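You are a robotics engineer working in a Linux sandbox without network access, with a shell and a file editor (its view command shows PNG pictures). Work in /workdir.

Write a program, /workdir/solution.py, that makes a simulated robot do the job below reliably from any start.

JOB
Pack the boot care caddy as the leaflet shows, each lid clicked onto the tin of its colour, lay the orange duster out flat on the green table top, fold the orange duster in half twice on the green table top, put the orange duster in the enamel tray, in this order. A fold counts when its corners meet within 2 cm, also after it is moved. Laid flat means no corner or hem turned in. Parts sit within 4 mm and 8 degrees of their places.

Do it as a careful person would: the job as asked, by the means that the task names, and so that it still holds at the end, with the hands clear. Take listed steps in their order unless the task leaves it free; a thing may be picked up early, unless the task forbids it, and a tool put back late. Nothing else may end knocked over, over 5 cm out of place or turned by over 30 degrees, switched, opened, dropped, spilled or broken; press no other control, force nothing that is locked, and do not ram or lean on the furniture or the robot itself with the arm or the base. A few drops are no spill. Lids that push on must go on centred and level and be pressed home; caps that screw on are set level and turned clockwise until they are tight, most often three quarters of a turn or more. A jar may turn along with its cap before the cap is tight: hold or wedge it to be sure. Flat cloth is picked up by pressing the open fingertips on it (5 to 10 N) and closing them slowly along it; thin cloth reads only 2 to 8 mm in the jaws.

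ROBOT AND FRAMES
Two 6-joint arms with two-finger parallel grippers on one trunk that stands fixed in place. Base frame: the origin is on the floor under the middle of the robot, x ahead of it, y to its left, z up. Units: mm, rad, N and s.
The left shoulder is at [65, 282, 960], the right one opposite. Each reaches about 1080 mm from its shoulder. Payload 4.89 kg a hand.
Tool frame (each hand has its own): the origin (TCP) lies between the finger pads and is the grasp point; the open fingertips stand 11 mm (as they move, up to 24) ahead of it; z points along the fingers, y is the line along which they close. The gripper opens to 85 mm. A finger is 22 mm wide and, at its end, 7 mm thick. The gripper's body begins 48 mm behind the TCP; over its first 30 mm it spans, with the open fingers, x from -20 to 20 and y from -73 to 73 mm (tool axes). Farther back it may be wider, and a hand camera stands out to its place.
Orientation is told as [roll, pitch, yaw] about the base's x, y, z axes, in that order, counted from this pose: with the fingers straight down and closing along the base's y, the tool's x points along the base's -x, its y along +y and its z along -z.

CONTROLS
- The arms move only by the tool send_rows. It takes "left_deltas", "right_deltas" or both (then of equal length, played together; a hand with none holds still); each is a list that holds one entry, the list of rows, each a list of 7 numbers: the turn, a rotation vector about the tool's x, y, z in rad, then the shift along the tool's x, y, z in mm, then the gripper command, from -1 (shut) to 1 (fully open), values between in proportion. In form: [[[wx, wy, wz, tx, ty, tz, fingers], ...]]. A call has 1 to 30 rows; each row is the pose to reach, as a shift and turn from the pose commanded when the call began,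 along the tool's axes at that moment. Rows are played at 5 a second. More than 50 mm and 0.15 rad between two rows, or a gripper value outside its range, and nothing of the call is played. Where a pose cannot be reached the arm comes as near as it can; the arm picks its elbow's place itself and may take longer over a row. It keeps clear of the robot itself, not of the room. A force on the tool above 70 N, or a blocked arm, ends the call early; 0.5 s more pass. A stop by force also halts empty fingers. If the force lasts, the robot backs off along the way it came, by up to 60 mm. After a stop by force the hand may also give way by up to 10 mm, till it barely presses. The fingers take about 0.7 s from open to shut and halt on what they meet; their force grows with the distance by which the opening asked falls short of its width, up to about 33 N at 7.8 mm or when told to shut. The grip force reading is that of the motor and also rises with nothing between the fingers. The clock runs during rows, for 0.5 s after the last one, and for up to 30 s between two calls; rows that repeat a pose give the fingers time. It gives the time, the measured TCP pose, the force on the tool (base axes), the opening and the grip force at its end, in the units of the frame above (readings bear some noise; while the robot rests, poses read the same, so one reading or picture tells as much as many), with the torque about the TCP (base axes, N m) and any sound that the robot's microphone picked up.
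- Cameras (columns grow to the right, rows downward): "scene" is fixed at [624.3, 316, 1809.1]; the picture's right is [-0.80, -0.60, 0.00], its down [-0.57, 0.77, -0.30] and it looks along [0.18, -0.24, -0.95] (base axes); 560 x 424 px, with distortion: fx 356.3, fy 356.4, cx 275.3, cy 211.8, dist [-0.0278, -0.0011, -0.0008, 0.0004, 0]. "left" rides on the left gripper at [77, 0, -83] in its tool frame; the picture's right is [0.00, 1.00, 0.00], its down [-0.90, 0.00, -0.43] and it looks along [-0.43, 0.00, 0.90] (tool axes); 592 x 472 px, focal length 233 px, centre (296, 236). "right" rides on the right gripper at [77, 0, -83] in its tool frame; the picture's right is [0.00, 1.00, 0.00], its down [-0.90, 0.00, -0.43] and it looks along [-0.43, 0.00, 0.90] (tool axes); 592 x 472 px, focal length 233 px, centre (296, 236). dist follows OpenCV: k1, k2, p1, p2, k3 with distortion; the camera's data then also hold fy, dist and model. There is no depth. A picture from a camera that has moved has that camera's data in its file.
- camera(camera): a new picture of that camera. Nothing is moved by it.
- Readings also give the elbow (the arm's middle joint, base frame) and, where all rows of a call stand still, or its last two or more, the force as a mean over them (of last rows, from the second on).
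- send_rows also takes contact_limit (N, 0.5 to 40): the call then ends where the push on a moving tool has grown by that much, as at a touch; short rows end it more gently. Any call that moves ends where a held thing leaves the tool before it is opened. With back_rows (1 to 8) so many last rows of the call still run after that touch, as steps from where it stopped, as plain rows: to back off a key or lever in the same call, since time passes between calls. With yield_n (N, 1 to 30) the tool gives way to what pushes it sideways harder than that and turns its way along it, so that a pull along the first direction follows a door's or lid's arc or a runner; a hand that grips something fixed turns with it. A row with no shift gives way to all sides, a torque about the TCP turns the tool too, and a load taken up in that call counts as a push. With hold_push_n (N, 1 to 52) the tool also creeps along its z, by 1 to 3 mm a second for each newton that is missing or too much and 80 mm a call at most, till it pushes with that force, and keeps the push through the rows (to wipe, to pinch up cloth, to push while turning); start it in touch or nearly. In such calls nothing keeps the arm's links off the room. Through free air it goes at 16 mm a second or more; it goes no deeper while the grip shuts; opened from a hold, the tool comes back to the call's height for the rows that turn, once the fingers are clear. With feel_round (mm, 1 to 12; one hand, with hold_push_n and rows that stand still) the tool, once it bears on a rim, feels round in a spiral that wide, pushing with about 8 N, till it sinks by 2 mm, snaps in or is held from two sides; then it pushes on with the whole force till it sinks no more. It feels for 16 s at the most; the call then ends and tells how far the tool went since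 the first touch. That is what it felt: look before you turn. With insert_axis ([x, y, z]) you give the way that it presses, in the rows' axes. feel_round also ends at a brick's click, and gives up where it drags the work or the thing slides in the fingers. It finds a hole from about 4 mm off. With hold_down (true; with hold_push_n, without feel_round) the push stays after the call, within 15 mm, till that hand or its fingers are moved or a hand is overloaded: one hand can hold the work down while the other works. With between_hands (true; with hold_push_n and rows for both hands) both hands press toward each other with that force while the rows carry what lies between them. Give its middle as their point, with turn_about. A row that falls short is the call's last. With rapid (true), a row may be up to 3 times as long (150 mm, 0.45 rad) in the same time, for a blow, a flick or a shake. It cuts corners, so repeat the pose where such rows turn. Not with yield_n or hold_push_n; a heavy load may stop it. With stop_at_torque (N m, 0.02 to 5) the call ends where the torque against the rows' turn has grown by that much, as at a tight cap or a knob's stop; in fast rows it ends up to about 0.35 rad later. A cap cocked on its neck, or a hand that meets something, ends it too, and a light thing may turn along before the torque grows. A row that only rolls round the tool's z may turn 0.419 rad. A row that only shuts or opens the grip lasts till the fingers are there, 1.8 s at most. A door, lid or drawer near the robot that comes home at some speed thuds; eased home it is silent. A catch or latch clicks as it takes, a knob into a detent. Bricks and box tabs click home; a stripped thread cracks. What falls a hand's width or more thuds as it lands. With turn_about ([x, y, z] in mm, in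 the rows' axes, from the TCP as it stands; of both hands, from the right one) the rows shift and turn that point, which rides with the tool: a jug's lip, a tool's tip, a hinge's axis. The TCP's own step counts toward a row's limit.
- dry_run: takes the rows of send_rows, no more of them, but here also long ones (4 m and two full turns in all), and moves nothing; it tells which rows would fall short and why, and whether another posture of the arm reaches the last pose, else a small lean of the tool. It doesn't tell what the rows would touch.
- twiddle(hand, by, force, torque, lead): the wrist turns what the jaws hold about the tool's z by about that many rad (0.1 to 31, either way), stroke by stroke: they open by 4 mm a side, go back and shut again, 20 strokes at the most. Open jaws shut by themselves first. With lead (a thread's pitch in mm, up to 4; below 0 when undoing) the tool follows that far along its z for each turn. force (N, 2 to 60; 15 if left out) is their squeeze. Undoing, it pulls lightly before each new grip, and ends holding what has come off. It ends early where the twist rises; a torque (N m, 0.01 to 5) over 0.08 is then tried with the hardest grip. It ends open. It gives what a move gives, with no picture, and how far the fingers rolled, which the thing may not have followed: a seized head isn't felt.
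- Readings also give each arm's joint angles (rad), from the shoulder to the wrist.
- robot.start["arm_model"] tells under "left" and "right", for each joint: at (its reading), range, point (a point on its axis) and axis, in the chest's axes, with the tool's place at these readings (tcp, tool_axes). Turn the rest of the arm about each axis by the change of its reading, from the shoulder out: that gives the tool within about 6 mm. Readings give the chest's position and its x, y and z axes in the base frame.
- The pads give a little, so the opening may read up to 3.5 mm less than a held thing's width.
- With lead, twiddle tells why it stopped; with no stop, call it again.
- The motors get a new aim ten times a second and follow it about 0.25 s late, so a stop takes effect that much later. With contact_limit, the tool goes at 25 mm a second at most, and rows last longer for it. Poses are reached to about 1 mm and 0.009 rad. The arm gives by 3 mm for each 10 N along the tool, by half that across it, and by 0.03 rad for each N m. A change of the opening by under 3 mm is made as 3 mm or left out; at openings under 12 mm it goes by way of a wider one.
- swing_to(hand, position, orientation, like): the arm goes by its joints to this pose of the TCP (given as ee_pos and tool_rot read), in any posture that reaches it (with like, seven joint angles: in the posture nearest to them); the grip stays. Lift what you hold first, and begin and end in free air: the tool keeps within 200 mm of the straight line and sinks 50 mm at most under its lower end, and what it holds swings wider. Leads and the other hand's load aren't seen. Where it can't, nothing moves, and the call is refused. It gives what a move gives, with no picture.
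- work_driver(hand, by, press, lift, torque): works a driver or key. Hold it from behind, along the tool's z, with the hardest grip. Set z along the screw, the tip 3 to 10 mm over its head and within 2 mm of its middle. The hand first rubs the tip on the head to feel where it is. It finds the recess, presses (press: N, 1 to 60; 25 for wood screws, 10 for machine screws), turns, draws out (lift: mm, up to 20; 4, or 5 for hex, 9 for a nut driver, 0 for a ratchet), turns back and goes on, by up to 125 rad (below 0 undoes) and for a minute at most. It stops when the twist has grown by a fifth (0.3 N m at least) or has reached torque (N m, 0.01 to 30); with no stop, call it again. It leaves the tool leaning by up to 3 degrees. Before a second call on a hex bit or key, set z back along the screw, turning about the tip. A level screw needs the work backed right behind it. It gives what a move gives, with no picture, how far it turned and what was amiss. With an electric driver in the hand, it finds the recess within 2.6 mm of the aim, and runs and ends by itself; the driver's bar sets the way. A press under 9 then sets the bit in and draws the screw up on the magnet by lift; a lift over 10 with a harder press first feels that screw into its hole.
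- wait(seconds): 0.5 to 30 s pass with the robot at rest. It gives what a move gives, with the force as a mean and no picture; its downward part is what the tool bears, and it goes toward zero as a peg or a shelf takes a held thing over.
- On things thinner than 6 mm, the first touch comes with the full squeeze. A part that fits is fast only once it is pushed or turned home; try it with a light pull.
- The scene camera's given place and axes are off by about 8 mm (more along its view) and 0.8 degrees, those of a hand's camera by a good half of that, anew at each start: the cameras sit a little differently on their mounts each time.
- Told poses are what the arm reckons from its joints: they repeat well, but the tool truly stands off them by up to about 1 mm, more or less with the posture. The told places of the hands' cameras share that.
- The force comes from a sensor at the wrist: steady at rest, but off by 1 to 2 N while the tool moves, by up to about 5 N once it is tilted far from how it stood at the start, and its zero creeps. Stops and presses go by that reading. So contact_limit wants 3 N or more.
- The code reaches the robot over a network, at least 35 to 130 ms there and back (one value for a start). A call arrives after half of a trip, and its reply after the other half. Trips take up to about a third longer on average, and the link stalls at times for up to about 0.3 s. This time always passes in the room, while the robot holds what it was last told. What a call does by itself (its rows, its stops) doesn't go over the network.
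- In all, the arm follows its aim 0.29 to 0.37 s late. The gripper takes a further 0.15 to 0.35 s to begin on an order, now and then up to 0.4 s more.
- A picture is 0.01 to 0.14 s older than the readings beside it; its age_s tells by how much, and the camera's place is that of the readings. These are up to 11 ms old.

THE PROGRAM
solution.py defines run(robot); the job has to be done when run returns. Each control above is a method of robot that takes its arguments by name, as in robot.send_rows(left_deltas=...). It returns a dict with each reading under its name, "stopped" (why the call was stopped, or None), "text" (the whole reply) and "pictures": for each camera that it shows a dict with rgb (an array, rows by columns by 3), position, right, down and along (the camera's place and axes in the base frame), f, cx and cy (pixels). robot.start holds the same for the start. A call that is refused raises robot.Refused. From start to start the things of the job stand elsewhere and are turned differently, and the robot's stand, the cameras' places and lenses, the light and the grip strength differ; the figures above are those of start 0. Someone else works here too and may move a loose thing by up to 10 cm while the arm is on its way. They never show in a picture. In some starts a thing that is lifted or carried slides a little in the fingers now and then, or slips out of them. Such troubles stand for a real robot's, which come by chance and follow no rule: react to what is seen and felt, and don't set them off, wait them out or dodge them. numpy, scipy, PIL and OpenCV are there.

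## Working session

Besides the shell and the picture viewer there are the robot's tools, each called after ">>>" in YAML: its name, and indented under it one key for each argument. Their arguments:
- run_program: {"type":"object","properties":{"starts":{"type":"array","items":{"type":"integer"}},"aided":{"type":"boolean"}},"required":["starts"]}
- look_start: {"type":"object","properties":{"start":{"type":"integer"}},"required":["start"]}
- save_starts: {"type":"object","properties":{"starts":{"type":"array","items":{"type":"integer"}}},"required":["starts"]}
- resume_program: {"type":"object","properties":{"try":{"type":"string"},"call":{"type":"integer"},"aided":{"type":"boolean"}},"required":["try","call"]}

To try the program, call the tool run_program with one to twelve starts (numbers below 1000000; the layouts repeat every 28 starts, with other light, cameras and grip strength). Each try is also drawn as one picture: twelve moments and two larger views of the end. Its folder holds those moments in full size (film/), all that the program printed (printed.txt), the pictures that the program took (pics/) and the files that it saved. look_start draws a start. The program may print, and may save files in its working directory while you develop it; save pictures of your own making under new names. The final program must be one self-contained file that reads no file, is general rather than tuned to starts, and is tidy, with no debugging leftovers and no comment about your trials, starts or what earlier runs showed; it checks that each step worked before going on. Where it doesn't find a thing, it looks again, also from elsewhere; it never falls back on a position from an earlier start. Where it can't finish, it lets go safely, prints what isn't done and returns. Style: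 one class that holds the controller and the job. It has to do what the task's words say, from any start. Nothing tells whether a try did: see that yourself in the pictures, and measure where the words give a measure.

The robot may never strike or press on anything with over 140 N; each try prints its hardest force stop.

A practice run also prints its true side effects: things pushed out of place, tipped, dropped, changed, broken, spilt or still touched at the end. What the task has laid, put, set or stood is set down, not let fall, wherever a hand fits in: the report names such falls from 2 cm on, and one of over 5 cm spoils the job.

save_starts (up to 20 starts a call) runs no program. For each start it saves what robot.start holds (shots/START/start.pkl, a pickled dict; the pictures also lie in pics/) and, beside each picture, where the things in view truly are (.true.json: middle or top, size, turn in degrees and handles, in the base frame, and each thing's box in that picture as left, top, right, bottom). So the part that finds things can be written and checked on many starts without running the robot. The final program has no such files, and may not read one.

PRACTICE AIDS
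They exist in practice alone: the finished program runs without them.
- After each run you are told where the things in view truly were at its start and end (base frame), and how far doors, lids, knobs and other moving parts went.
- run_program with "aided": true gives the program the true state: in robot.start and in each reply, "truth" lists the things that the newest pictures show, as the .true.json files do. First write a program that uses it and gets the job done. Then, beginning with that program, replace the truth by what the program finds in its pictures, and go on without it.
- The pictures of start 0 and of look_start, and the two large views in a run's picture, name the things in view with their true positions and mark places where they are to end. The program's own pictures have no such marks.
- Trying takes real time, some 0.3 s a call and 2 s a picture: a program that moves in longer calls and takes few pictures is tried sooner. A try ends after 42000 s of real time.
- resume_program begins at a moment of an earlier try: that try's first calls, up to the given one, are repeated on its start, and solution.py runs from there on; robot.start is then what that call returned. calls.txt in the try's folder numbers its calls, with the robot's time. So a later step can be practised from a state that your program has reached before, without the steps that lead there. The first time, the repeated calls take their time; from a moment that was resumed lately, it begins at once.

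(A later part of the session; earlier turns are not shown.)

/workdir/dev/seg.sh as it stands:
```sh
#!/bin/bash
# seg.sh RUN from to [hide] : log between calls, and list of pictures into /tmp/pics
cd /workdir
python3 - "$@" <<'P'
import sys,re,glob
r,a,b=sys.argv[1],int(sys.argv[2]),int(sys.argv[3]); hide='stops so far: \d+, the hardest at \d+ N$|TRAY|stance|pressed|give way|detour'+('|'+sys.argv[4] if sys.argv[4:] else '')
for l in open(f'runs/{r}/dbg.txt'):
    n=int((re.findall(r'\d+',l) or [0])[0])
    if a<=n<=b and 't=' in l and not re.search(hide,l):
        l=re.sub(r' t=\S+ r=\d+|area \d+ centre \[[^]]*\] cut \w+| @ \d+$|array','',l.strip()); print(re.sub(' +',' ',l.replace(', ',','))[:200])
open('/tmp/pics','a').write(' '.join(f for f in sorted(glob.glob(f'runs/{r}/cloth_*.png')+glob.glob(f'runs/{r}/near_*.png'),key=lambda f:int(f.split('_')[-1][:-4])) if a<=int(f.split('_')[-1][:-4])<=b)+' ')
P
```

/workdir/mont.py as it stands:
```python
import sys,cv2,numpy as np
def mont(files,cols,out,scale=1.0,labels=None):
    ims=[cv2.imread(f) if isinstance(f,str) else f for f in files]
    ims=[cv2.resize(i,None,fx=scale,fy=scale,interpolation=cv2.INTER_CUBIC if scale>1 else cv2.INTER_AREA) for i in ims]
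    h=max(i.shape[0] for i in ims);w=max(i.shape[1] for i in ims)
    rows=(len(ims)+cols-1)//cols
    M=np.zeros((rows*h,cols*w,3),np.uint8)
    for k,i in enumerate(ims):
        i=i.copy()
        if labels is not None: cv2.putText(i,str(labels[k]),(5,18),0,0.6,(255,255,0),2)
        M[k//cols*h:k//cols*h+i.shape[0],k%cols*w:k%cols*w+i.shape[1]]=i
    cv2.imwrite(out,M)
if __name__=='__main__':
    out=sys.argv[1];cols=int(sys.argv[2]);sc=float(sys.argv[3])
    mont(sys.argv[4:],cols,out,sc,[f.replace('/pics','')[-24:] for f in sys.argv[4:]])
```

>>> run_program:
  starts: [329,418,419,420,421,422,423,424,425,426,427,436]
  aided: true

```text
start 329: the program ran to its end; ended at 1708 s after 836 calls; force stops 0; side effects: none; picture: runs/095_start329/film.png
truly, at the start (base frame, mm): boot care caddy middle [971.0, 293.0, 753.0], turned 71.0 degrees; black polish tin middle [813.0, 226.0, 757.0], turned 80.0 degrees; red polish tin middle [762.0, -12.0, 757.0], turned 163.0 degrees; green polish tin middle [727.0, 379.0, 757.0], turned -102.0 degrees; black shoe brush middle [641.0, 356.0, 757.0], turned 73.0 degrees; yellow shoe brush middle [972.0, 17.0, 757.0], turned -15.0 degrees; leather oil bottle middle [859.0, 8.0, 777.0], turned -105.0 degrees; black tin lid middle [740.0, 129.0, 746.0], turned -80.0 degrees; red tin lid middle [646.0, 207.0, 746.0], turned -174.0 degrees; green tin lid middle [820.0, 318.0, 746.0], turned -91.0 degrees; orange duster middle [937.0, -371.0, 763.0], its own corners [[977.0, -300.0, 744.0], [1018.0, -361.0, 750.0], [834.0, -388.0, 741.0], [888.0, -286.0, 745.0]], 25% lying open; green table top top [850.0, -260.0, 740.0], turned -90.0 degrees; tray top [728.0, -339.0, 744.0], turned -95.0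 degrees; enamel tray middle [728.0, -339.0, 752.0], turned -95.0 degrees; rusty toothed disc middle [880.0, -590.0, 746.0], turned -90.0 degrees
truly, at the end (base frame, mm): boot care caddy middle [971.0, 293.0, 753.0], turned 71.0 degrees; black polish tin middle [922.0, 212.0, 769.0], turned 79.0 degrees; red polish tin middle [942.0, 276.0, 769.0], turned -174.0 degrees; green polish tin middle [963.0, 342.0, 769.0], turned -114.0 degrees; black shoe brush middle [984.0, 223.0, 769.0], turned 71.0 degrees; yellow shoe brush middle [1023.0, 340.0, 769.0], turned 71.0 degrees; leather oil bottle middle [983.0, 398.0, 789.0], turned -34.0 degrees; black tin lid middle [922.0, 212.0, 783.0], turned -57.0 degrees; red tin lid middle [942.0, 276.0, 783.0], turned -139.0 degrees; green tin lid middle [963.0, 342.0, 783.0], turned -66.0 degrees; orange duster middle [748.0, -1.0, 743.0], its own corners [[902.0, -143.0, 741.0], [612.0, -149.0, 741.0], [600.0, 142.0, 742.0], [888.0, 141.0, 741.0]], 98% lying open; green table top top [850.0, -260.0, 740.0], turned -90.0 degrees; tray top [728.0, -339.0, 744.0], turned -95.0 degrees; enamel tray middle [728.0, -339.0, 752.0], turned -95.0 degrees
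            ^^^^^^^^^^^^^^^^^^^^^^^^^^^
SystemError: budget

start 418: the program ran to its end; ended at 1072 s after 513 calls; force stops 0; side effects: none; picture: runs/095_start418/film.png
truly, at the start (base frame, mm): boot care caddy middle [447.0, 510.0, 753.0], turned -149.0 degrees; black polish tin middle [256.0, 471.0, 757.0], turned 92.0 degrees; red polish tin middle [417.0, 298.0, 757.0], turned 1.0 degrees; green polish tin middle [250.0, 324.0, 757.0], turned -26.0 degrees; black shoe brush middle [545.0, 334.0, 757.0], turned 164.0 degrees; yellow shoe brush middle [367.0, 368.0, 757.0], turned 179.0 degrees; leather oil bottle middle [335.0, 318.0, 777.0], turned 123.0 degrees; black tin lid middle [524.0, 222.0, 746.0], turned 120.0 degrees; red tin lid middle [269.0, 226.0, 746.0], turned 165.0 degrees; green tin lid middle [410.0, 211.0, 746.0], turned 18.0 degrees; orange duster middle [970.0, 499.0, 764.0], its own corners [[906.0, 569.0, 744.0], [968.0, 591.0, 744.0], [960.0, 415.0, 760.0], [877.0, 482.0, 744.0]], 26% lying open; green table top top [910.0, 400.0, 740.0], turned 0.0 degrees; tray top [957.0, 314.0, 744.0], turned 0.0 degrees; leaflet middle [445.0, 734.0, 873.0], turned 0.0 degrees
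truly, at the end (base frame, mm): boot care caddy middle [443.0, 548.0, 753.0], turned -163.0 degrees; black shoe brush middle [492.0, 599.0, 769.0], turned -163.0 degrees; yellow shoe brush middle [375.0, 563.0, 769.0], turned -163.0 degrees; black tin lid middle [537.0, 554.0, 783.0], turned 149.0 degrees; red tin lid middle [472.0, 534.0, 783.0], turned -166.0 degrees; green tin lid middle [409.0, 513.0, 783.0], turned 48.0 degrees; orange duster middle [944.0, 305.0, 752.0], its own corners [[874.0, 244.0, 748.0], [890.0, 241.0, 750.0], [870.0, 237.0, 746.0], [879.0, 228.0, 747.0]], 25% lying open; green table top top [910.0, 400.0, 740.0], turned 0.0 degrees; tray top [957.0, 314.0, 744.0], turned 0.0 degrees; leaflet middle [445.0, 736.0, 873.0], turned 0.0 degrees
The job is done.

start 419: the program ran to its end; ended at 806 s after 407 calls; force stops 0; side effects: none; picture: runs/095_start419/film.png
truly, at the start (base frame, mm): boot care caddy middle [917.0, 233.0, 753.0], turned -90.0 degrees; black polish tin middle [768.0, -29.0, 757.0], turned 169.0 degrees; red polish tin middle [740.0, 207.0, 757.0], turned -159.0 degrees; green polish tin middle [735.0, 313.0, 757.0], turned 91.0 degrees; black shoe brush middle [773.0, 71.0, 757.0], turned -56.0 degrees; yellow shoe brush middle [820.0, 317.0, 757.0], turned -83.0 degrees; leather oil bottle middle [1016.0, 191.0, 777.0], turned 70.0 degrees; black tin lid middle [683.0, 118.0, 746.0], turned -80.0 degrees; red tin lid middle [654.0, 345.0, 746.0], turned -91.0 degrees; green tin lid middle [662.0, 243.0, 746.0], turned -94.0 degrees; orange duster middle [942.0, -393.0, 763.0], its own corners [[1008.0, -317.0, 750.0], [1019.0, -372.0, 747.0], [852.0, -397.0, 741.0], [883.0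, -293.0, 744.0]], 29% lying open; green table top top [850.0, -310.0, 740.0], turned -90.0 degrees; tray top [725.0, -390.0, 744.0], turned -91.0 degrees; enamel tray middle [725.0, -390.0, 752.0], turned -91.0 degrees
truly, at the end (base frame, mm): boot care caddy middle [918.0, 233.0, 753.0], turned -90.0 degrees; black polish tin middle [940.0, 325.0, 769.0], turned -162.0 degrees; red polish tin middle [941.0, 257.0, 769.0], turned -154.0 degrees; green polish tin middle [940.0, 189.0, 769.0], turned 85.0 degrees; black shoe brush middle [884.0, 294.0, 769.0], turned 90.0 degrees; yellow shoe brush middle [883.0, 170.0, 769.0], turned -90.0 degrees; leather oil bottle middle [939.0, 130.0, 789.0], turned -8.0 degrees; black tin lid middle [940.0, 325.0, 783.0], turned -62.0 degrees; red tin lid middle [941.0, 257.0, 783.0], turned -133.0 degrees; green tin lid middle [940.0, 189.0, 783.0], turned -136.0 degrees; orange duster middle [718.0, -399.0, 748.0], its own corners [[643.0, -465.0, 748.0], [646.0, -460.0, 750.0], [649.0, -463.0, 745.0], [648.0, -463.0, 747.0]], 27% lying open; green table top top [850.0, -310.0, 740.0], turned -90.0 degrees; tray top [725.0, -390.0, 744.0], turned -91.0 degrees; enamel tray middle [725.0, -390.0, 752.0], turned -91.0 degrees
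The job is done.

start 420: the program ran to its end; ended at 1079 s after 523 calls; force stops 0; side effects: none; picture: runs/095_start420/film.png
truly, at the start (base frame, mm): boot care caddy middle [956.0, 351.0, 753.0], turned -92.0 degrees; black polish tin middle [733.0, 222.0, 757.0], turned 140.0 degrees; red polish tin middle [790.0, 25.0, 757.0], turned -13.0 degrees; green polish tin middle [745.0, 407.0, 757.0], turned 74.0 degrees; black shoe brush middle [941.0, 154.0, 757.0], turned -108.0 degrees; yellow shoe brush middle [823.0, 306.0, 757.0], turned -99.0 degrees; leather oil bottle middle [871.0, 130.0, 777.0], turned -4.0 degrees; black tin lid middle [667.0, 135.0, 746.0], turned -94.0 degrees; red tin lid middle [646.0, 439.0, 746.0], turned 39.0 degrees; green tin lid middle [693.0, 322.0, 746.0], turned -125.0 degrees; orange duster middle [941.0, -319.0, 763.0], its own corners [[997.0, -248.0, 744.0], [1008.0, -305.0, 750.0], [828.0, -340.0, 741.0], [893.0, -220.0, 747.0]], 28% lying open; green table top top [850.0, -210.0, 740.0], turned -90.0 degrees; tray top [726.0, -229.0, 744.0], turned -95.0 degrees; enamel tray middle [726.0, -229.0, 752.0], turned -95.0 degrees
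truly, at the end (base frame, mm): boot care caddy middle [959.0, 352.0, 753.0], turned -93.0 degrees; green polish tin middle [980.0, 307.0, 769.0], turned 66.0 degrees; black shoe brush middle [927.0, 416.0, 769.0], turned -93.0 degrees; yellow shoe brush middle [921.0, 292.0, 769.0], turned -93.0 degrees; leather oil bottle middle [975.0, 248.0, 789.0], turned 12.0 degrees; black tin lid middle [984.0, 442.0, 783.0], turned -55.0 degrees; red tin lid middle [982.0, 375.0, 783.0], turned 65.0 degrees; green tin lid middle [980.0, 307.0, 783.0], turned -84.0 degrees; orange duster middle [717.0, -237.0, 748.0], its own corners [[641.0, -289.0, 759.0], [640.0, -292.0, 759.0], [639.0, -296.0, 752.0], [637.0, -298.0, 745.0]], 26% lying open; green table top top [850.0, -210.0, 740.0], turned -90.0 degrees; tray top [726.0, -229.0, 744.0], turned -95.0 degrees; enamel tray middle [726.0, -229.0, 752.0], turned -95.0 degrees
The job is done.

start 421: the program ran to its end; ended at 647 s after 333 calls; force stops 0; side effects: none; picture: runs/095_start421/film.png
truly, at the start (base frame, mm): boot care caddy middle [957.0, 293.0, 753.0], turned -122.0 degrees; black polish tin middle [697.0, 294.0, 757.0], turned -1.0 degrees; red polish tin middle [669.0, 92.0, 757.0], turned -62.0 degrees; green polish tin middle [748.0, 166.0, 757.0], turned -89.0 degrees; black shoe brush middle [810.0, 232.0, 757.0], turned -88.0 degrees; yellow shoe brush middle [769.0, 386.0, 757.0], turned -92.0 degrees; leather oil bottle middle [864.0, 10.0, 777.0], turned 19.0 degrees; black tin lid middle [677.0, 193.0, 746.0], turned -95.0 degrees; red tin lid middle [643.0, 383.0, 746.0], turned -79.0 degrees; green tin lid middle [763.0, -64.0, 746.0], turned -130.0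 degrees; orange duster middle [938.0, -393.0, 763.0], its own corners [[994.0, -317.0, 747.0], [1004.0, -378.0, 753.0], [832.0, -404.0, 741.0], [897.0, -298.0, 745.0]], 27% lying open; green table top top [850.0, -260.0, 740.0], turned -90.0 degrees; tray top [727.0, -347.0, 744.0], turned -91.0 degrees; enamel tray middle [727.0, -347.0, 752.0], turned -91.0 degrees
truly, at the end (base frame, mm): boot care caddy middle [958.0, 293.0, 753.0], turned -122.0 degrees; black polish tin middle [1025.0, 360.0, 769.0], turned 9.0 degrees; red polish tin middle [989.0, 302.0, 769.0], turned -52.0 degrees; green polish tin middle [954.0, 243.0, 769.0], turned -79.0 degrees; black shoe brush middle [960.0, 365.0, 769.0], turned 58.0 degrees; yellow shoe brush middle [897.0, 261.0, 769.0], turned -122.0 degrees; leather oil bottle middle [922.0, 194.0, 789.0], turned 77.0 degrees; black tin lid middle [1025.0, 360.0, 783.0], turned -72.0 degrees; red tin lid middle [989.0, 302.0, 783.0], turned -81.0 degrees; green tin lid middle [954.0, 243.0, 783.0], turned -95.0 degrees; orange duster middle [718.0, -356.0, 748.0], its own corners [[650.0, -420.0, 753.0], [643.0, -423.0, 745.0], [644.0, -421.0, 748.0], [649.0, -422.0, 752.0]], 26% lying open; green table top top [850.0, -260.0, 740.0], turned -90.0 degrees; tray top [727.0, -347.0, 744.0], turned -91.0 degrees; enamel tray middle [727.0, -347.0, 752.0], turned -91.0 degrees
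The job is done.

start 422: the program ran to its end; ended at 826 s after 396 calls; force stops 0; side effects: none; picture: runs/095_start422/film.png
truly, at the start (base frame, mm): boot care caddy middle [942.0, 282.0, 753.0], turned 109.0 degrees; black polish tin middle [738.0, 312.0, 757.0], turned -85.0 degrees; red polish tin middle [792.0, 214.0, 757.0], turned -20.0 degrees; green polish tin middle [744.0, 393.0, 757.0], turned -94.0 degrees; black shoe brush middle [768.0, 32.0, 757.0], turned -99.0 degrees; yellow shoe brush middle [803.0, 355.0, 757.0], turned -93.0 degrees; leather oil bottle middle [677.0, 49.0, 777.0], turned -119.0 degrees; black tin lid middle [662.0, 130.0, 746.0], turned -9.0 degrees; red tin lid middle [644.0, 373.0, 746.0], turned -20.0 degrees; green tin lid middle [671.0, 235.0, 746.0], turned -93.0 degrees; orange duster middle [952.0, -349.0, 764.0], its own corners [[1026.0, -280.0, 747.0], [1032.0, -348.0, 744.0], [849.0, -342.0, 741.0], [935.0, -259.0, 747.0]], 28% lying open; green table top top [850.0, -260.0, 740.0], turned -90.0 degrees; tray top [740.0, -289.0, 744.0], turned -97.0 degrees; enamel tray middle [740.0, -289.0, 752.0], turned -97.0 degrees
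truly, at the end (base frame, mm): boot care caddy middle [947.0, 282.0, 753.0], turned 109.0 degrees; black polish tin middle [957.0, 188.0, 769.0], turned -96.0 degrees; red polish tin middle [935.0, 252.0, 769.0], turned -16.0 degrees; black shoe brush middle [1000.0, 235.0, 769.0], turned -71.0 degrees; yellow shoe brush middle [960.0, 352.0, 769.0], turned 109.0 degrees; leather oil bottle middle [892.0, 373.0, 789.0], turned -143.0 degrees; black tin lid middle [957.0, 188.0, 783.0], turned 4.0 degrees; red tin lid middle [935.0, 252.0, 783.0], turned -54.0 degrees; green tin lid middle [911.0, 316.0, 783.0], turned -116.0 degrees; orange duster middle [732.0, -298.0, 751.0], its own corners [[651.0, -356.0, 745.0], [653.0, -352.0, 750.0], [650.0, -353.0, 748.0], [652.0, -354.0, 747.0]], 26% lying open; green table top top [850.0, -260.0, 740.0], turned -90.0 degrees; tray top [740.0, -289.0, 744.0], turned -97.0 degrees; enamel tray middle [740.0, -289.0, 752.0], turned -97.0 degrees
The job is done.

start 423: the program ran to its end; ended at 992 s after 457 calls; force stops 0; side effects: none; picture: runs/095_start423/film.png
truly, at the start (base frame, mm): boot care caddy middle [936.0, 190.0, 753.0], turned 76.0 degrees; black polish tin middle [743.0, 296.0, 757.0], turned -90.0 degrees; red polish tin middle [744.0, 192.0, 757.0], turned -102.0 degrees; green polish tin middle [711.0, 374.0, 757.0], turned -86.0 degrees; black shoe brush middle [812.0, 224.0, 757.0], turned -83.0 degrees; yellow shoe brush middle [817.0, 342.0, 757.0], turned -87.0 degrees; leather oil bottle middle [828.0, -19.0, 777.0], turned 43.0 degrees; black tin lid middle [785.0, 71.0, 746.0], turned -173.0 degrees; red tin lid middle [631.0, 355.0, 746.0], turned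 164.0 degrees; green tin lid middle [669.0, 270.0, 746.0], turned 100.0 degrees; orange duster middle [950.0, -360.0, 761.0], its own corners [[1054.0, -294.0, 753.0], [1027.0, -343.0, 751.0], [846.0, -359.0, 741.0], [910.0, -263.0, 745.0]], 28% lying open; green table top top [850.0, -260.0, 740.0], turned -90.0 degrees; tray top [717.0, -239.0, 744.0], turned -96.0 degrees; enamel tray middle [717.0, -239.0, 752.0], turned -96.0 degrees
truly, at the end (base frame, mm): boot care caddy middle [973.0, 195.0, 753.0], turned 89.0 degrees; black polish tin middle [949.0, 103.0, 769.0], turned -86.0 degrees; red polish tin middle [951.0, 171.0, 769.0], turned -85.0 degrees; green polish tin middle [952.0, 239.0, 769.0], turned -93.0 degrees; black shoe brush middle [1005.0, 136.0, 769.0], turned 89.0 degrees; yellow shoe brush middle [1008.0, 257.0, 769.0], turned -91.0 degrees; leather oil bottle middle [953.0, 298.0, 789.0], turned 131.0 degrees; black tin lid middle [949.0, 103.0, 783.0], turned -156.0 degrees; red tin lid middle [951.0, 171.0, 783.0], turned -167.0 degrees; green tin lid middle [952.0, 239.0, 783.0], turned 142.0 degrees; orange duster middle [705.0, -242.0, 748.0], its own corners [[627.0, -302.0, 745.0], [633.0, -301.0, 750.0], [627.0, -305.0, 747.0], [633.0, -303.0, 747.0]], 27% lying open; green table top top [850.0, -260.0, 740.0], turned -90.0 degrees; tray top [717.0, -239.0, 744.0], turned -96.0 degrees; enamel tray middle [717.0, -239.0, 752.0], turned -96.0 degrees
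The job is done.

start 424: the program ran to its end; ended at 690 s after 355 calls; force stops 0; side effects: bc cloth on the floor; picture: runs/095_start424/film.png
truly, at the start (base frame, mm): boot care caddy middle [916.0, 132.0, 753.0], turned 87.0 degrees; black polish tin middle [765.0, 334.0, 757.0], turned -173.0 degrees; red polish tin middle [763.0, 241.0, 757.0], turned -83.0 degrees; green polish tin middle [778.0, 158.0, 757.0], turned -137.0 degrees; black shoe brush middle [741.0, -23.0, 757.0], turned 156.0 degrees; yellow shoe brush middle [901.0, 368.0, 757.0], turned 121.0 degrees; leather oil bottle middle [699.0, 120.0, 777.0], turned -58.0 degrees; black tin lid middle [628.0, 166.0, 746.0], turned 111.0 degrees; red tin lid middle [666.0, 394.0, 746.0], turned 121.0 degrees; green tin lid middle [635.0, 295.0, 746.0], turned 96.0 degrees; orange duster middle [950.0, -398.0, 762.0], its own corners [[1001.0, -332.0, 754.0], [1018.0, -386.0, 747.0], [838.0, -395.0, 741.0], [915.0, -293.0, 744.0]], 27% lying open; green table top top [850.0, -260.0, 740.0], turned -90.0 degrees; tray top [723.0, -375.0, 744.0], turned -84.0 degrees; enamel tray middle [723.0, -375.0, 752.0], turned -84.0 degrees; roller wing nut middle [790.0, -725.0, 883.0], turned -90.0 degrees; end collar middle [790.0, -725.0, 866.0], turned -90.0 degrees
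truly, at the end (base frame, mm): boot care caddy middle [954.0, 124.0, 753.0], turned 90.0 degrees; black polish tin middle [932.0, 32.0, 769.0], turned 171.0 degrees; red polish tin middle [932.0, 101.0, 769.0], turned -87.0 degrees; green polish tin middle [932.0, 168.0, 769.0], turned -131.0 degrees; black shoe brush middle [990.0, 61.0, 769.0], turned 90.0 degrees; yellow shoe brush middle [989.0, 188.0, 769.0], turned -90.0 degrees; leather oil bottle middle [932.0, 228.0, 789.0], turned -111.0 degrees; black tin lid middle [932.0, 32.0, 783.0], turned 93.0 degrees; red tin lid middle [932.0, 101.0, 783.0], turned 68.0 degrees; green tin lid middle [932.0, 168.0, 783.0], turned 54.0 degrees; orange duster middle [505.0, -203.0, 12.0], its own corners [[441.0, -358.0, 1.0], [541.0, -146.0, 22.0], [493.0, -73.0, 1.0], [547.0, -242.0, 19.0]], 29% lying open; green table top top [850.0, -260.0, 740.0], turned -90.0 degrees; tray top [723.0, -375.0, 744.0], turned -84.0 degrees; enamel tray middle [723.0, -375.0, 752.0], turned -84.0 degrees
Giving up: the duster is not to be seen
Not done: lay the duster flat, fold it once, fold it again, put it in the tray

start 425: the program ran to its end; ended at 906 s after 449 calls; force stops 0; side effects: none; picture: runs/095_start425/film.png
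truly, at the start (base frame, mm): boot care caddy middle [938.0, 215.0, 753.0], turned 73.0 degrees; black polish tin middle [745.0, 290.0, 757.0], turned -97.0 degrees; red polish tin middle [728.0, -14.0, 757.0], turned 120.0 degrees; green polish tin middle [732.0, 379.0, 757.0], turned 156.0 degrees; black shoe brush middle [768.0, 139.0, 757.0], turned -50.0 degrees; yellow shoe brush middle [800.0, 382.0, 757.0], turned -90.0 degrees; leather oil bottle middle [851.0, 23.0, 777.0], turned 72.0 degrees; black tin lid middle [658.0, 172.0, 746.0], turned 114.0 degrees; red tin lid middle [638.0, 391.0, 746.0], turned -63.0 degrees; green tin lid middle [643.0, 258.0, 746.0], turned -88.0 degrees; orange duster middle [931.0, -335.0, 761.0], its own corners [[1000.0, -268.0, 744.0], [1018.0, -326.0, 747.0], [843.0, -330.0, 741.0], [859.0, -252.0, 742.0]], 26% lying open; green table top top [850.0, -260.0, 740.0], turned -90.0 degrees; tray top [730.0, -256.0, 744.0], turned -106.0 degrees; enamel tray middle [730.0, -256.0, 752.0], turned -106.0 degrees; rusty toothed disc middle [880.0, -590.0, 746.0], turned -90.0 degrees; end collar middle [790.0, -725.0, 866.0], turned -90.0 degrees
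truly, at the end (base frame, mm): boot care caddy middle [981.0, 215.0, 753.0], turned 83.0 degrees; black polish tin middle [947.0, 126.0, 769.0], turned -111.0 degrees; red polish tin middle [955.0, 194.0, 769.0], turned 140.0 degrees; green polish tin middle [964.0, 261.0, 769.0], turned 155.0 degrees; black shoe brush middle [1006.0, 150.0, 769.0], turned 82.0 degrees; yellow shoe brush middle [1023.0, 273.0, 769.0], turned -97.0 degrees; leather oil bottle middle [970.0, 319.0, 789.0], turned 144.0 degrees; black tin lid middle [947.0, 126.0, 783.0], turned 123.0 degrees; red tin lid middle [955.0, 194.0, 783.0], turned -42.0 degrees; green tin lid middle [964.0, 261.0, 783.0], turned -54.0 degrees; orange duster middle [717.0, -271.0, 751.0], its own corners [[629.0, -304.0, 747.0], [633.0, -305.0, 749.0], [632.0, -303.0, 755.0], [629.0, -310.0, 747.0]], 25% lying open; green table top top [850.0, -260.0, 740.0], turned -90.0 degrees; tray top [730.0, -257.0, 744.0], turned -106.0 degrees; enamel tray middle [730.0, -257.0, 752.0], turned -106.0 degrees
The job is done.

start 426: the program ran to its end; ended at 788 s after 406 calls; force stops 0; side effects: none; picture: runs/095_start426/film.png
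truly, at the start (base frame, mm): boot care caddy middle [951.0, 168.0, 753.0], turned 83.0 degrees; black polish tin middle [697.0, 277.0, 757.0], turned -79.0 degrees; red polish tin middle [826.0, 33.0, 757.0], turned -124.0 degrees; green polish tin middle [745.0, 375.0, 757.0], turned -90.0 degrees; black shoe brush middle [802.0, 203.0, 757.0], turned -180.0 degrees; yellow shoe brush middle [844.0, 306.0, 757.0], turned -92.0 degrees; leather oil bottle middle [701.0, 87.0, 777.0], turned -108.0 degrees; black tin lid middle [663.0, 168.0, 746.0], turned -132.0 degrees; red tin lid middle [657.0, 378.0, 746.0], turned -15.0 degrees; green tin lid middle [619.0, 299.0, 746.0], turned 3.0 degrees; orange duster middle [952.0, -366.0, 761.0], its own corners [[1065.0, -326.0, 744.0], [1039.0, -361.0, 744.0], [842.0, -380.0, 741.0], [888.0, -263.0, 744.0]], 32% lying open; green table top top [850.0, -260.0, 740.0], turned -90.0 degrees; tray top [738.0, -352.0, 744.0], turned -104.0 degrees; enamel tray middle [738.0, -352.0, 752.0], turned -104.0 degrees; roller wing nut middle [790.0, -725.0, 883.0], turned -90.0 degrees; end collar middle [790.0, -725.0, 866.0], turned -90.0 degrees
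truly, at the end (base frame, mm): boot care caddy middle [990.0, 171.0, 753.0], turned 90.0 degrees; red polish tin middle [967.0, 147.0, 769.0], turned -118.0 degrees; green polish tin middle [968.0, 215.0, 769.0], turned -96.0 degrees; black shoe brush middle [1023.0, 110.0, 769.0], turned -90.0 degrees; yellow shoe brush middle [1024.0, 234.0, 769.0], turned -90.0 degrees; leather oil bottle middle [968.0, 275.0, 789.0], turned -31.0 degrees; black tin lid middle [967.0, 78.0, 783.0], turned -126.0 degrees; red tin lid middle [967.0, 147.0, 783.0], turned -70.0 degrees; green tin lid middle [968.0, 215.0, 783.0], turned 45.0 degrees; orange duster middle [729.0, -356.0, 748.0], its own corners [[644.0, -404.0, 750.0], [645.0, -405.0, 745.0], [646.0, -405.0, 747.0], [640.0, -403.0, 748.0]], 27% lying open; green table top top [850.0, -260.0, 740.0], turned -90.0 degrees; tray top [738.0, -353.0, 744.0], turned -104.0 degrees; enamel tray middle [738.0, -353.0, 752.0], turned -104.0 degrees
The job is done.

start 427: the program ran to its end; ended at 1149 s after 540 calls; force stops 0; side effects: none; picture: runs/095_start427/film.png
truly, at the start (base frame, mm): boot care caddy middle [920.0, 197.0, 753.0], turned -87.0 degrees; black polish tin middle [727.0, 201.0, 757.0], turned -132.0 degrees; red polish tin middle [748.0, 375.0, 757.0], turned -93.0 degrees; green polish tin middle [731.0, -2.0, 757.0], turned -80.0 degrees; black shoe brush middle [862.0, -13.0, 757.0], turned 97.0 degrees; yellow shoe brush middle [823.0, 370.0, 757.0], turned -90.0 degrees; leather oil bottle middle [808.0, 238.0, 777.0], turned -107.0 degrees; black tin lid middle [721.0, 111.0, 746.0], turned -117.0 degrees; red tin lid middle [656.0, 418.0, 746.0], turned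 38.0 degrees; green tin lid middle [696.0, 303.0, 746.0], turned -93.0 degrees; orange duster middle [951.0, -336.0, 763.0], its own corners [[1000.0, -258.0, 744.0], [1024.0, -321.0, 750.0], [863.0, -336.0, 741.0], [894.0, -251.0, 745.0]], 23% lying open; green table top top [850.0, -260.0, 740.0], turned -90.0 degrees; tray top [746.0, -376.0, 744.0], turned -81.0 degrees; enamel tray middle [746.0, -376.0, 752.0], turned -81.0 degrees
truly, at the end (base frame, mm): boot care caddy middle [959.0, 196.0, 753.0], turned -90.0 degrees; black polish tin middle [982.0, 287.0, 769.0], turned -127.0 degrees; red polish tin middle [982.0, 220.0, 769.0], turned -111.0 degrees; green polish tin middle [981.0, 152.0, 769.0], turned -62.0 degrees; black shoe brush middle [924.0, 257.0, 769.0], turned -90.0 degrees; yellow shoe brush middle [923.0, 132.0, 769.0], turned 89.0 degrees; leather oil bottle middle [980.0, 93.0, 789.0], turned -161.0 degrees; black tin lid middle [982.0, 287.0, 783.0], turned -111.0 degrees; red tin lid middle [982.0, 220.0, 783.0], turned -16.0 degrees; green tin lid middle [981.0, 152.0, 783.0], turned -135.0 degrees; orange duster middle [740.0, -387.0, 750.0], its own corners [[676.0, -462.0, 751.0], [679.0, -461.0, 747.0], [679.0, -465.0, 745.0], [680.0, -459.0, 756.0]], 26% lying open; green table top top [850.0, -260.0, 740.0], turned -90.0 degrees; tray top [746.0, -376.0, 744.0], turned -81.0 degrees; enamel tray middle [746.0, -376.0, 752.0], turned -81.0 degrees
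The job is done.

start 436: the program ran to its end; ended at 1761 s after 838 calls; force stops 0; side effects: none; picture: runs/095_start436/film.png
truly, at the start (base frame, mm): boot care caddy middle [390.0, 502.0, 753.0], turned 174.0 degrees; black polish tin middle [329.0, 377.0, 757.0], turned -131.0 degrees; red polish tin middle [705.0, 268.0, 757.0], turned -172.0 degrees; green polish tin middle [361.0, 247.0, 757.0], turned -103.0 degrees; black shoe brush middle [572.0, 257.0, 757.0], turned 99.0 degrees; yellow shoe brush middle [359.0, 309.0, 757.0], turned -3.0 degrees; leather oil bottle middle [648.0, 386.0, 777.0], turned -17.0 degrees; black tin lid middle [447.0, 171.0, 746.0], turned -31.0 degrees; red tin lid middle [318.0, 157.0, 746.0], turned 13.0 degrees; green tin lid middle [472.0, 321.0, 746.0], turned -122.0 degrees; orange duster middle [1020.0, 445.0, 762.0], its own corners [[944.0, 520.0, 744.0], [1028.0, 547.0, 751.0], [1024.0, 371.0, 762.0], [937.0, 374.0, 745.0]], 25% lying open; green table top top [960.0, 350.0, 740.0], turned 0.0 degrees; tray top [923.0, 227.0, 744.0], turned 7.0 degrees; leaflet middle [495.0, 684.0, 873.0], turned 0.0 degrees
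truly, at the end (base frame, mm): boot care caddy middle [390.0, 502.0, 753.0], turned 174.0 degrees; black shoe brush middle [457.0, 530.0, 769.0], turned 174.0 degrees; yellow shoe brush middle [332.0, 543.0, 769.0], turned -6.0 degrees; leather oil bottle middle [285.0, 491.0, 789.0], turned -11.0 degrees; black tin lid middle [479.0, 471.0, 783.0], turned 11.0 degrees; red tin lid middle [411.0, 478.0, 783.0], turned 68.0 degrees; green tin lid middle [344.0, 484.0, 783.0], turned -80.0 degrees; orange duster middle [912.0, 214.0, 751.0], its own corners [[846.0, 139.0, 745.0], [856.0, 154.0, 765.0], [852.0, 138.0, 752.0], [849.0, 140.0, 747.0]], 25% lying open; green table top top [960.0, 350.0, 740.0], turned 0.0 degrees; tray top [924.0, 227.0, 744.0], turned 7.0 degrees; leaflet middle [495.0, 684.0, 873.0], turned 0.0 degrees
The job is done.
```

```bash
cd /workdir; dev/sum.sh 095 2>&1 | cut -c1-330 | head -70; python3 dev/t70.py 095 | tail -14
```

```text
095_start329 [168:D0 0.25] p0.0/4.0 p2.5/3.6 p2.5/1.1 p2.5/2.9 p2.1/2.9 p1.5/3.6 SPREAD [253:D0 0.35] p4.8 !not to be seen<finish_duster,flatten,take_hem,pinch_trailing> [271:D0 0.22] p6.5 p2.9/4.4 p2.9/2.5 p3.6/2.5 !not to be seen<finish_duster,flatten,take_hem,pinch_trailing> [333:D0 0.31] p6.1 p3.6/5.5 p3.6/3.2 p2.9/3.2 p2.1/

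095_start418 [179:D0 0.26] p6.4 p3.2/2.8 p1.2/2.8 p4.4/2.8 p4.0/3.2 dodge p2.4/3.2 p2.4/0.0 p2.4/2.0 SPREAD [278:D0 0.55] wipe(-20) wipe(-4) [301:D0 0.87] [311:D0 0.91] [321:D0 0.92] wipe(-92) wipe(-2) [344:D0 0.91] [356:D0 0.93] [368:D0 0.95] [380:D0 0.96] [390:D0 0.96] tauten(16) [400:D0 0.98] [410:D1 0.99 min283 top14] c2.0/1

095_start419 slip@43 [185:D0 0.29] p0.0/7.5 p2.9/3.5 p2.9/0.0 p2.9/2.3 [246:D0 0.8] wipe(36) wipe(1) [267:D0 0.82] turn_over(1) c2.0/2.0 [294:D0 0.9] [304:D1 0.99 min285 top8] c1.7/2.0 [335:D2 0.51 [2, 5]] dodge [345:D2 0.51 [2, 5]] c3.2/2.9 [376:D3 0.27 max11] c4.3 [406:D4 0.27 max7] 

095_start420 [175:D0 0.28] p0.0/4.1 p3.6/3.6 p3.1/3.6 p6.5/3.6 p4.3/3.1 !not to be seen<finish_duster,flatten,take_hem,pinch_trailing> [255:D0 0.2] p6.5/40.1 p5.3/1.9 p2.4/1.9 SPREAD [296:D0 0.45] wipe(76) wipe(2) [317:D0 0.69] wipe(87) wipe(24) wipe(-8) [348:D0 0.84] turn_over(0) c0.0/10.8 !corners were not caught<smooth,turn_o

095_start421 [171:D0 0.27] p0.0/5.3 p1.7/4.3 p1.2/2.4 SPREAD [218:D0 0.88] wipe(-1) [229:D1 0.99 min283 top24] c1.9/1.7 [260:D2 0.51 [4, 9]] [270:D2 0.51 [4, 10]] c2.4/2.4 [301:D3 0.27 max10] c4.3 [332:D4 0.26 max11] 

095_start422 [172:D0 0.28] p0.0/6.5 p4.3/3.1 p4.1/2.4 p2.4/2.4 SPREAD [234:D0 0.56] wipe(-7) [245:D0 0.83] turn_over(95) turn_over(2) c1.9/1.9 [282:D0 0.89] [292:D1 1.0 min289 top7] c1.7/1.9 [323:D2 0.51 [3, 3]] [333:D2 0.52 [2, 3]] c2.4/3.1 [364:D3 0.26 max6] c4.3 [395:D4 0.26 max7] 

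095_start423 [180:D0 0.28] p5.2 p8.4/3.5 p4.1/2.0 p3.5/1.7 dodge p3.5/2.3 p2.9/2.3 SPREAD [259:D0 0.81] turn_over(-87) turn_over(-2) c9.9/0.0 !corners were not caught<smooth,turn_over,raise_hem,clasp> [293:D0 0.81] [303:D0 0.86] turn_over(1) c2.0/1.7 [330:D0 0.9] [340:D0 0.98] turn_over(90) [353:D1 0.98 min279 top21] c2.0/2.0 [3

095_start424 slip@17 [182:D0 0.27] p0.0/2.7 p3.5/2.7 p3.5/0.0 p3.5/2.7 p2.3/2.7 SPREAD [251:D0 0.48] turn_over(1) c3.5/0.0 !corners were not caught<smooth,turn_over,raise_hem,clasp> [275:D0 0.44] [285:D0 0.52] turn_over(-176) turn_over(-72) turn_over(5) c0.0/2.0 !corners were not caught<smooth,turn_over,raise_hem,clasp> !not to 

095_start425 [192:D0 0.26] p0.0/7.4 p2.0/7.0 p1.2/2.3 slip@232 !not in the fingers<spread,hang,carry,check_grip> [242:D0 0.23] p7.4 p2.3/6.2 p2.3/2.0 SPREAD [283:D0 0.81] turn_over(-174) turn_over(-75) turn_over(1) c2.0/2.0 [334:D0 0.9] [344:D1 1.0 min288 top8] c1.6/1.6 [375:D2 0.51 [4, 8]] [385:D2 0.53 [2, 7]] c2.3/2.7 [416:D3 

095_start426 [184:D0 0.32] p0.0/5.8 p2.9/1.9 p2.9/0.0 p2.9/8.0 [245:D0 0.72] [255:D0 0.78] turn_over(-27) turn_over(-5) c1.9/1.9 [292:D0 0.89] [302:D1 0.99 min291 top12] c1.9/1.9 [333:D2 0.52 [1, 2]] [343:D2 0.5 [2, 4]] c2.9/2.9 [374:D3 0.27 max9] c4.8 [405:D4 0.27 max6] 

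095_start427 [194:D0 0.23] p0.0/8.0 p2.4/3.6 p2.4/1.2 p2.4/1.6 !not in the fingers<spread,hang,carry,check_grip> [249:D0 0.32] p8.0 p3.6/4.0 p3.2/6.0 p8.8/4.8 p4.0/2.4 !not to be seen<finish_duster,flatten,take_hem,pinch_trailing> [323:D0 0.2] p7.6 p4.8/4.0 p4.8/2.4 p2.8/2.4 SPREAD [379:D0 0.52] wipe(9) [389:D0 0.76] turn_over(7

095_start436 [170:D0 0.25] p7.3/0.0 p5.7/2.4 dodge p1.6/2.4 SPREAD [218:D0 0.32] p8.1/40.5 p6.8/4.9 p4.3/3.5 p3.2/3.2 p5.9/2.7 p4.1/0.0 p4.1/2.4 SPREAD [309:D0 0.48] wipe(-16) [320:D0 0.57] wipe(48) wipe(3) [341:D0 0.65] wipe(-48) wipe(-12) [362:D0 0.78] wipe(65) wipe(1) [383:D0 0.94] [397:D0 0.98] [411:D0 0.98] tauten(12) [425:

095_start329
095_start418 f1 [ 19. -14. -13. -15.] f2 [ 5. -4.] D3 20 D4 21
095_start419 f1 [ 1.  0.  5. -1.] f2 [-7.  3.] D3 11 D4 7
095_start420 f1 [ 6. -1.  4.  1.] f2 [-5. -0.] D3 11 D4 17
095_start421 f1 [9. 0. 4. 1.] f2 [4. 2.] D3 10 D4 11
095_start422 f1 [-3.  1.  0. -2.] f2 [-4.  1.] D3 6 D4 7
095_start423 f1 [ 8. -7.  6. -3.] f2 [-4.  3.] D3 11 D4 8
095_start424
095_start425 f1 [-0.  3.  4.  4.] f2 [-2.  1.] D3 8 D4 11
095_start426 f1 [ 1. -1. -1. -0.] f2 [-7.  3.] D3 9 D4 6
095_start427 f1 [ 6. -1.  2. -3.] f2 [-4.  1.] D3 12 D4 13
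095_start436 f1 [ 4.  9. -2.  2.] f2 [ 0. -5.] D3 24 D4 27
1 [ 5.  -0.5  3.  -0.5] [5.9 5.7 5.3 4.9]
2 [-4.   0.5] [4.  2.7]
```

```bash
cd /workdir; dev/sum.sh 095 2>&1 | grep -E "start(329|418|436|420|427|423)" | sed 's/<[a-z_,]*,\([a-z_]*,[a-z_]*\)>/<\1>/g; s/ p[0-9.]*\(\/[0-9.]*\)\?//g' | cut -c1-1500; rm -f /tmp/pics; dev/seg.sh 095_start424 251 345 "glided|present" 2>/dev/null | cut -c1-150; python3 mont.py v/a.png 5 0.7 $(cat /tmp/pics)
```

```text
095_start329 [168:D0 0.25] SPREAD [253:D0 0.35] !not to be seen<take_hem,pinch_trailing> [271:D0 0.22] !not to be seen<take_hem,pinch_trailing> [333:D0 0.31] SPREAD [415:D0 0.37] !not to be seen<take_hem,pinch_trailing> [434:D0 0.22]x4 !corner was not caught<take_hem,pinch_trailing> [486:D0 0.24] dodge SPREAD [576:D0 0.7] turn_over(164) turn_over(69) turn_over(16) c0.0/2.5 !corners were not caught<raise_hem,clasp> [622:D0 0.79] [632:D0 0.89] turn_over(-5) c1.5/0.0 !corners were not caught<raise_hem,clasp> [656:D0 0.88] [666:D0 0.92] turn_over(-1) c2.1/0.0 !corners were not caught<raise_hem,clasp> [692:D0 0.89] [702:D0 0.93] turn_over(-2) c1.5/0.0 !corners were not caught<raise_hem,clasp> [726:D0 0.89] [736:D0 0.94] turn_over(-1) c2.1/0.0 !corners were not caught<raise_hem,clasp> [762:D0 0.92] [774:D0 0.97] tauten(8) [786:D0 0.97] turn_over(-2) c2.1/0.0 !corners were not caught<raise_hem,clasp> [812:D0 0.92] [824:D0 0.98] tauten(7) [836:D0 0.98] 
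095_start418 [179:D0 0.26] dodge SPREAD [278:D0 0.55] wipe(-20) wipe(-4) [301:D0 0.87] [311:D0 0.91] [321:D0 0.92] wipe(-92) wipe(-2) [344:D0 0.91] [356:D0 0.93] [368:D0 0.95] [380:D0 0.96] [390:D0 0.96] tauten(16) [400:D0 0.98] [410:D1 0.99 min283 top14] c2.0/1.6 [441:D2 0.52 [20, 24]] [451:D2 0.51 [20, 24]] c2.0/2.4 [482:D3 0.27 max20] c4.4/0.0 [512:D4 0.25 max21] 
095_start420 [175:D0 0.28] !not to be seen<take_hem,pinch_trailing> [255:D0 0.2] SPREAD [296:D0 0.45] wipe(76) wipe(2) [317:D0 0.69] wipe(87) wipe(24) wipe(-8) [348:D0 0.84] turn_over(0) c0.0/10.8 !corners were not caught<raise_hem,clasp> [372:D0 0.89] [382:D0 0.96] turn_over(0) c1.9/1.7 [409:D0 0.91] [419:D1 0.99 min282 top11] c1.9/1.7 [450:D2 0.5 [4, 6]] [460:D2 0.52 [3, 6]] c2.9/2.9 [491:D3 0.26 max11] c4.3 [522:D4 0.26 max17] 
095_start423 [180:D0 0.28] dodge SPREAD [259:D0 0.81] turn_over(-87) turn_over(-2) c9.9/0.0 !corners were not caught<raise_hem,clasp> [293:D0 0.81] [303:D0 0.86] turn_over(1) c2.0/1.7 [330:D0 0.9] [340:D0 0.98] turn_over(90) [353:D1 0.98 min279 top21] c2.0/2.0 [384:D2 0.52 [7, 11]] [394:D2 0.5 [7, 13]] c3.2/2.9 [425:D3 0.27 max11] c4.3 [456:D4 0.27 max8] 
095_start427 [194:D0 0.23] !not in the fingers<carry,check_grip> [249:D0 0.32] !not to be seen<take_hem,pinch_trailing> [323:D0 0.2] SPREAD [379:D0 0.52] wipe(9) [389:D0 0.76] turn_over(79) turn_over(4) c1.6/2.0 [426:D0 0.87] [436:D1 0.99 min288 top9] c2.0/1.6 [467:D2 0.52 [6, 7]] [477:D2 0.52 [6, 6]] c3.2/2.4 [508:D3 0.27 max12] c4.4 [539:D4 0.26 max13] 
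095_start436 [170:D0 0.25] dodge SPREAD [218:D0 0.32] SPREAD [309:D0 0.48] wipe(-16) [320:D0 0.57] wipe(48) wipe(3) [341:D0 0.65] wipe(-48) wipe(-12) [362:D0 0.78] wipe(65) wipe(1) [383:D0 0.94] [397:D0 0.98] [411:D0 0.98] tauten(12) [425:D0 0.99] turn_over(0) c0.0/8.4 !corners were not caught<raise_hem,clasp> [449:D0 0.91] [461:D0 0.98] tauten(6) [473:D0 0.98] [487:D0 0.98] turn_over(-1) c0.0/8.9 !corners were not caught<raise_hem,clasp> [511:D0 0.92] [525:D0 0.97] tauten(6) [539:D0 0.97] tauten(6) [553:D0 0.97] turn_over(0) c0.0/1.6 !corners were not caught<raise_hem,clasp> [577:D0 0.92] [591:D0 0.98] tauten(5) [605:D0 0.98] wipe(1) [618:D0 0.86] [630:D0 0.9] [642:D0 0.94] [652:D0 0.96] [666:D0 0.96] wipe(94) wipe(1) [691:D0 0.91] [703:D0 0.93] [713:D0 0.96] [723:D0 0.97] [735:D1 0.97 min273 top18] c1.6/1.9 [766:D2 0.51 [3, 17]] [776:D2 0.52 [3, 16]] c3.5/2.4 [807:D3 0.26 max24] c4.9/0.0 [837:D4 0.25 max27] 
251 CLOTH open 0.48 top 772.0 [[597,79,762],[625,108,759],[617,-149,741],[799,-22,744]]
251 frame -1.0 212 319 area 48.0 fill 0.639 [112. 127. 100. 126. 111.] 430
251 ROUND done 0 open 0.48 top 32.0 pairs [ 40. 218. 222. 227. 230. 258.]
251 side -1 188.0 1.0 269 False
251 side 89 136.8 1.0 55 False
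251 side 179 130.5 1.0 288 True
251 side -91 73.7 1.0 173 False
251 SMOOTH turn_over 179 swing 1 [94.2 4.6]
261 CLOTH open 0.46 top 774.0 [[539,80,727],[557,113,738],[589,-143,698],[769,-15,761]]
261 clasp {'left': ([584.5,145.6]),'right': ([ 584.5,-132.3])} {'left': 1.25,'right': 1.25} 44
270 clasped left tip [584.8 146.1 743.1] F [ 2.5 -5.3 6.6] w 3.5 | right tip [ 584.3 -132.6 740.6] F [-1.9 0.7 3.2] w 0.0 |
272 TROUBLE the duster's corners were not caught 0 ['finish_duster','flatten','smooth','turn_over','raise_hem','clasp']
275 CLOTH open 0.44 top 773.0 [[544,128,739],[568,161,757],[591,-86,670],[757,-6,761]]
275 frame 11.5 200 292 area 41.3 fill 0.637 [ 91. 100. 96. 127. 131.] juts 480
275 ROUND done 0 open 0.44 top 33.0 pairs [ 45. 206. 230. 252. 253. 263.]
285 CLOTH open 0.52 top 770.0 [[719,79,759],[738,110,758],[654,-144,741],[859,-104,744]]
285 frame -4.0 213 299 area 51.7 fill 0.729 [ 94. 91. 102. 131.] 399
285 ROUND done 0 open 0.52 top 30.0 pairs [ 36. 209. 231. 233. 246. 268.]
285 side -4 170.6 1.0 304 True
285 side 86 94.1 0.4 61 False
285 side 176 172.6 1.0 291 False
285 side -94 19.3 0.7 210 False
285 SMOOTH turn_over -4 swing -176 [-76.7 19.9]
295 CLOTH open 0.53 top 771.0 [[832,-17,757],[856,-44,759],[619,82,741],[632,-127,741]]
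295 SMOOTH turn_over -108 swing -72 [ 32.8 103.1]
305 CLOTH open 0.55 top 772.0 [[765,-75,759],[750,-121,758],[791,144,741],[571,51,702]]
305 SMOOTH turn_over 175 swing 5 [103.1 -7.7]
315 CLOTH open 0.35 top 758.0 [[577,-147,579],[628,-139,750],[720,125,741],[578,127,592]]
315 clasp {'left': ([584.5,128.7]),'right': ([ 584.5,-128.3])} {'left': 1.25,'right': 1.25} 44
324 clasped left tip [583.8 128.9 741.1] F [ 1.5 -4.8 0.5] w 0.0 | right tip [ 584.3 -128.2 742.1] F [-2.6 0.2 6.1] w 2.0 |
326 TROUBLE the duster's corners were not caught 0 ['finish_duster','flatten','smooth','turn_over','raise_hem','clasp']
329 CLOTH None open 0.29 top 46.0 [[441,-358,1],[541,-146,22],[493,-73,1],[547,-242,19]]
```

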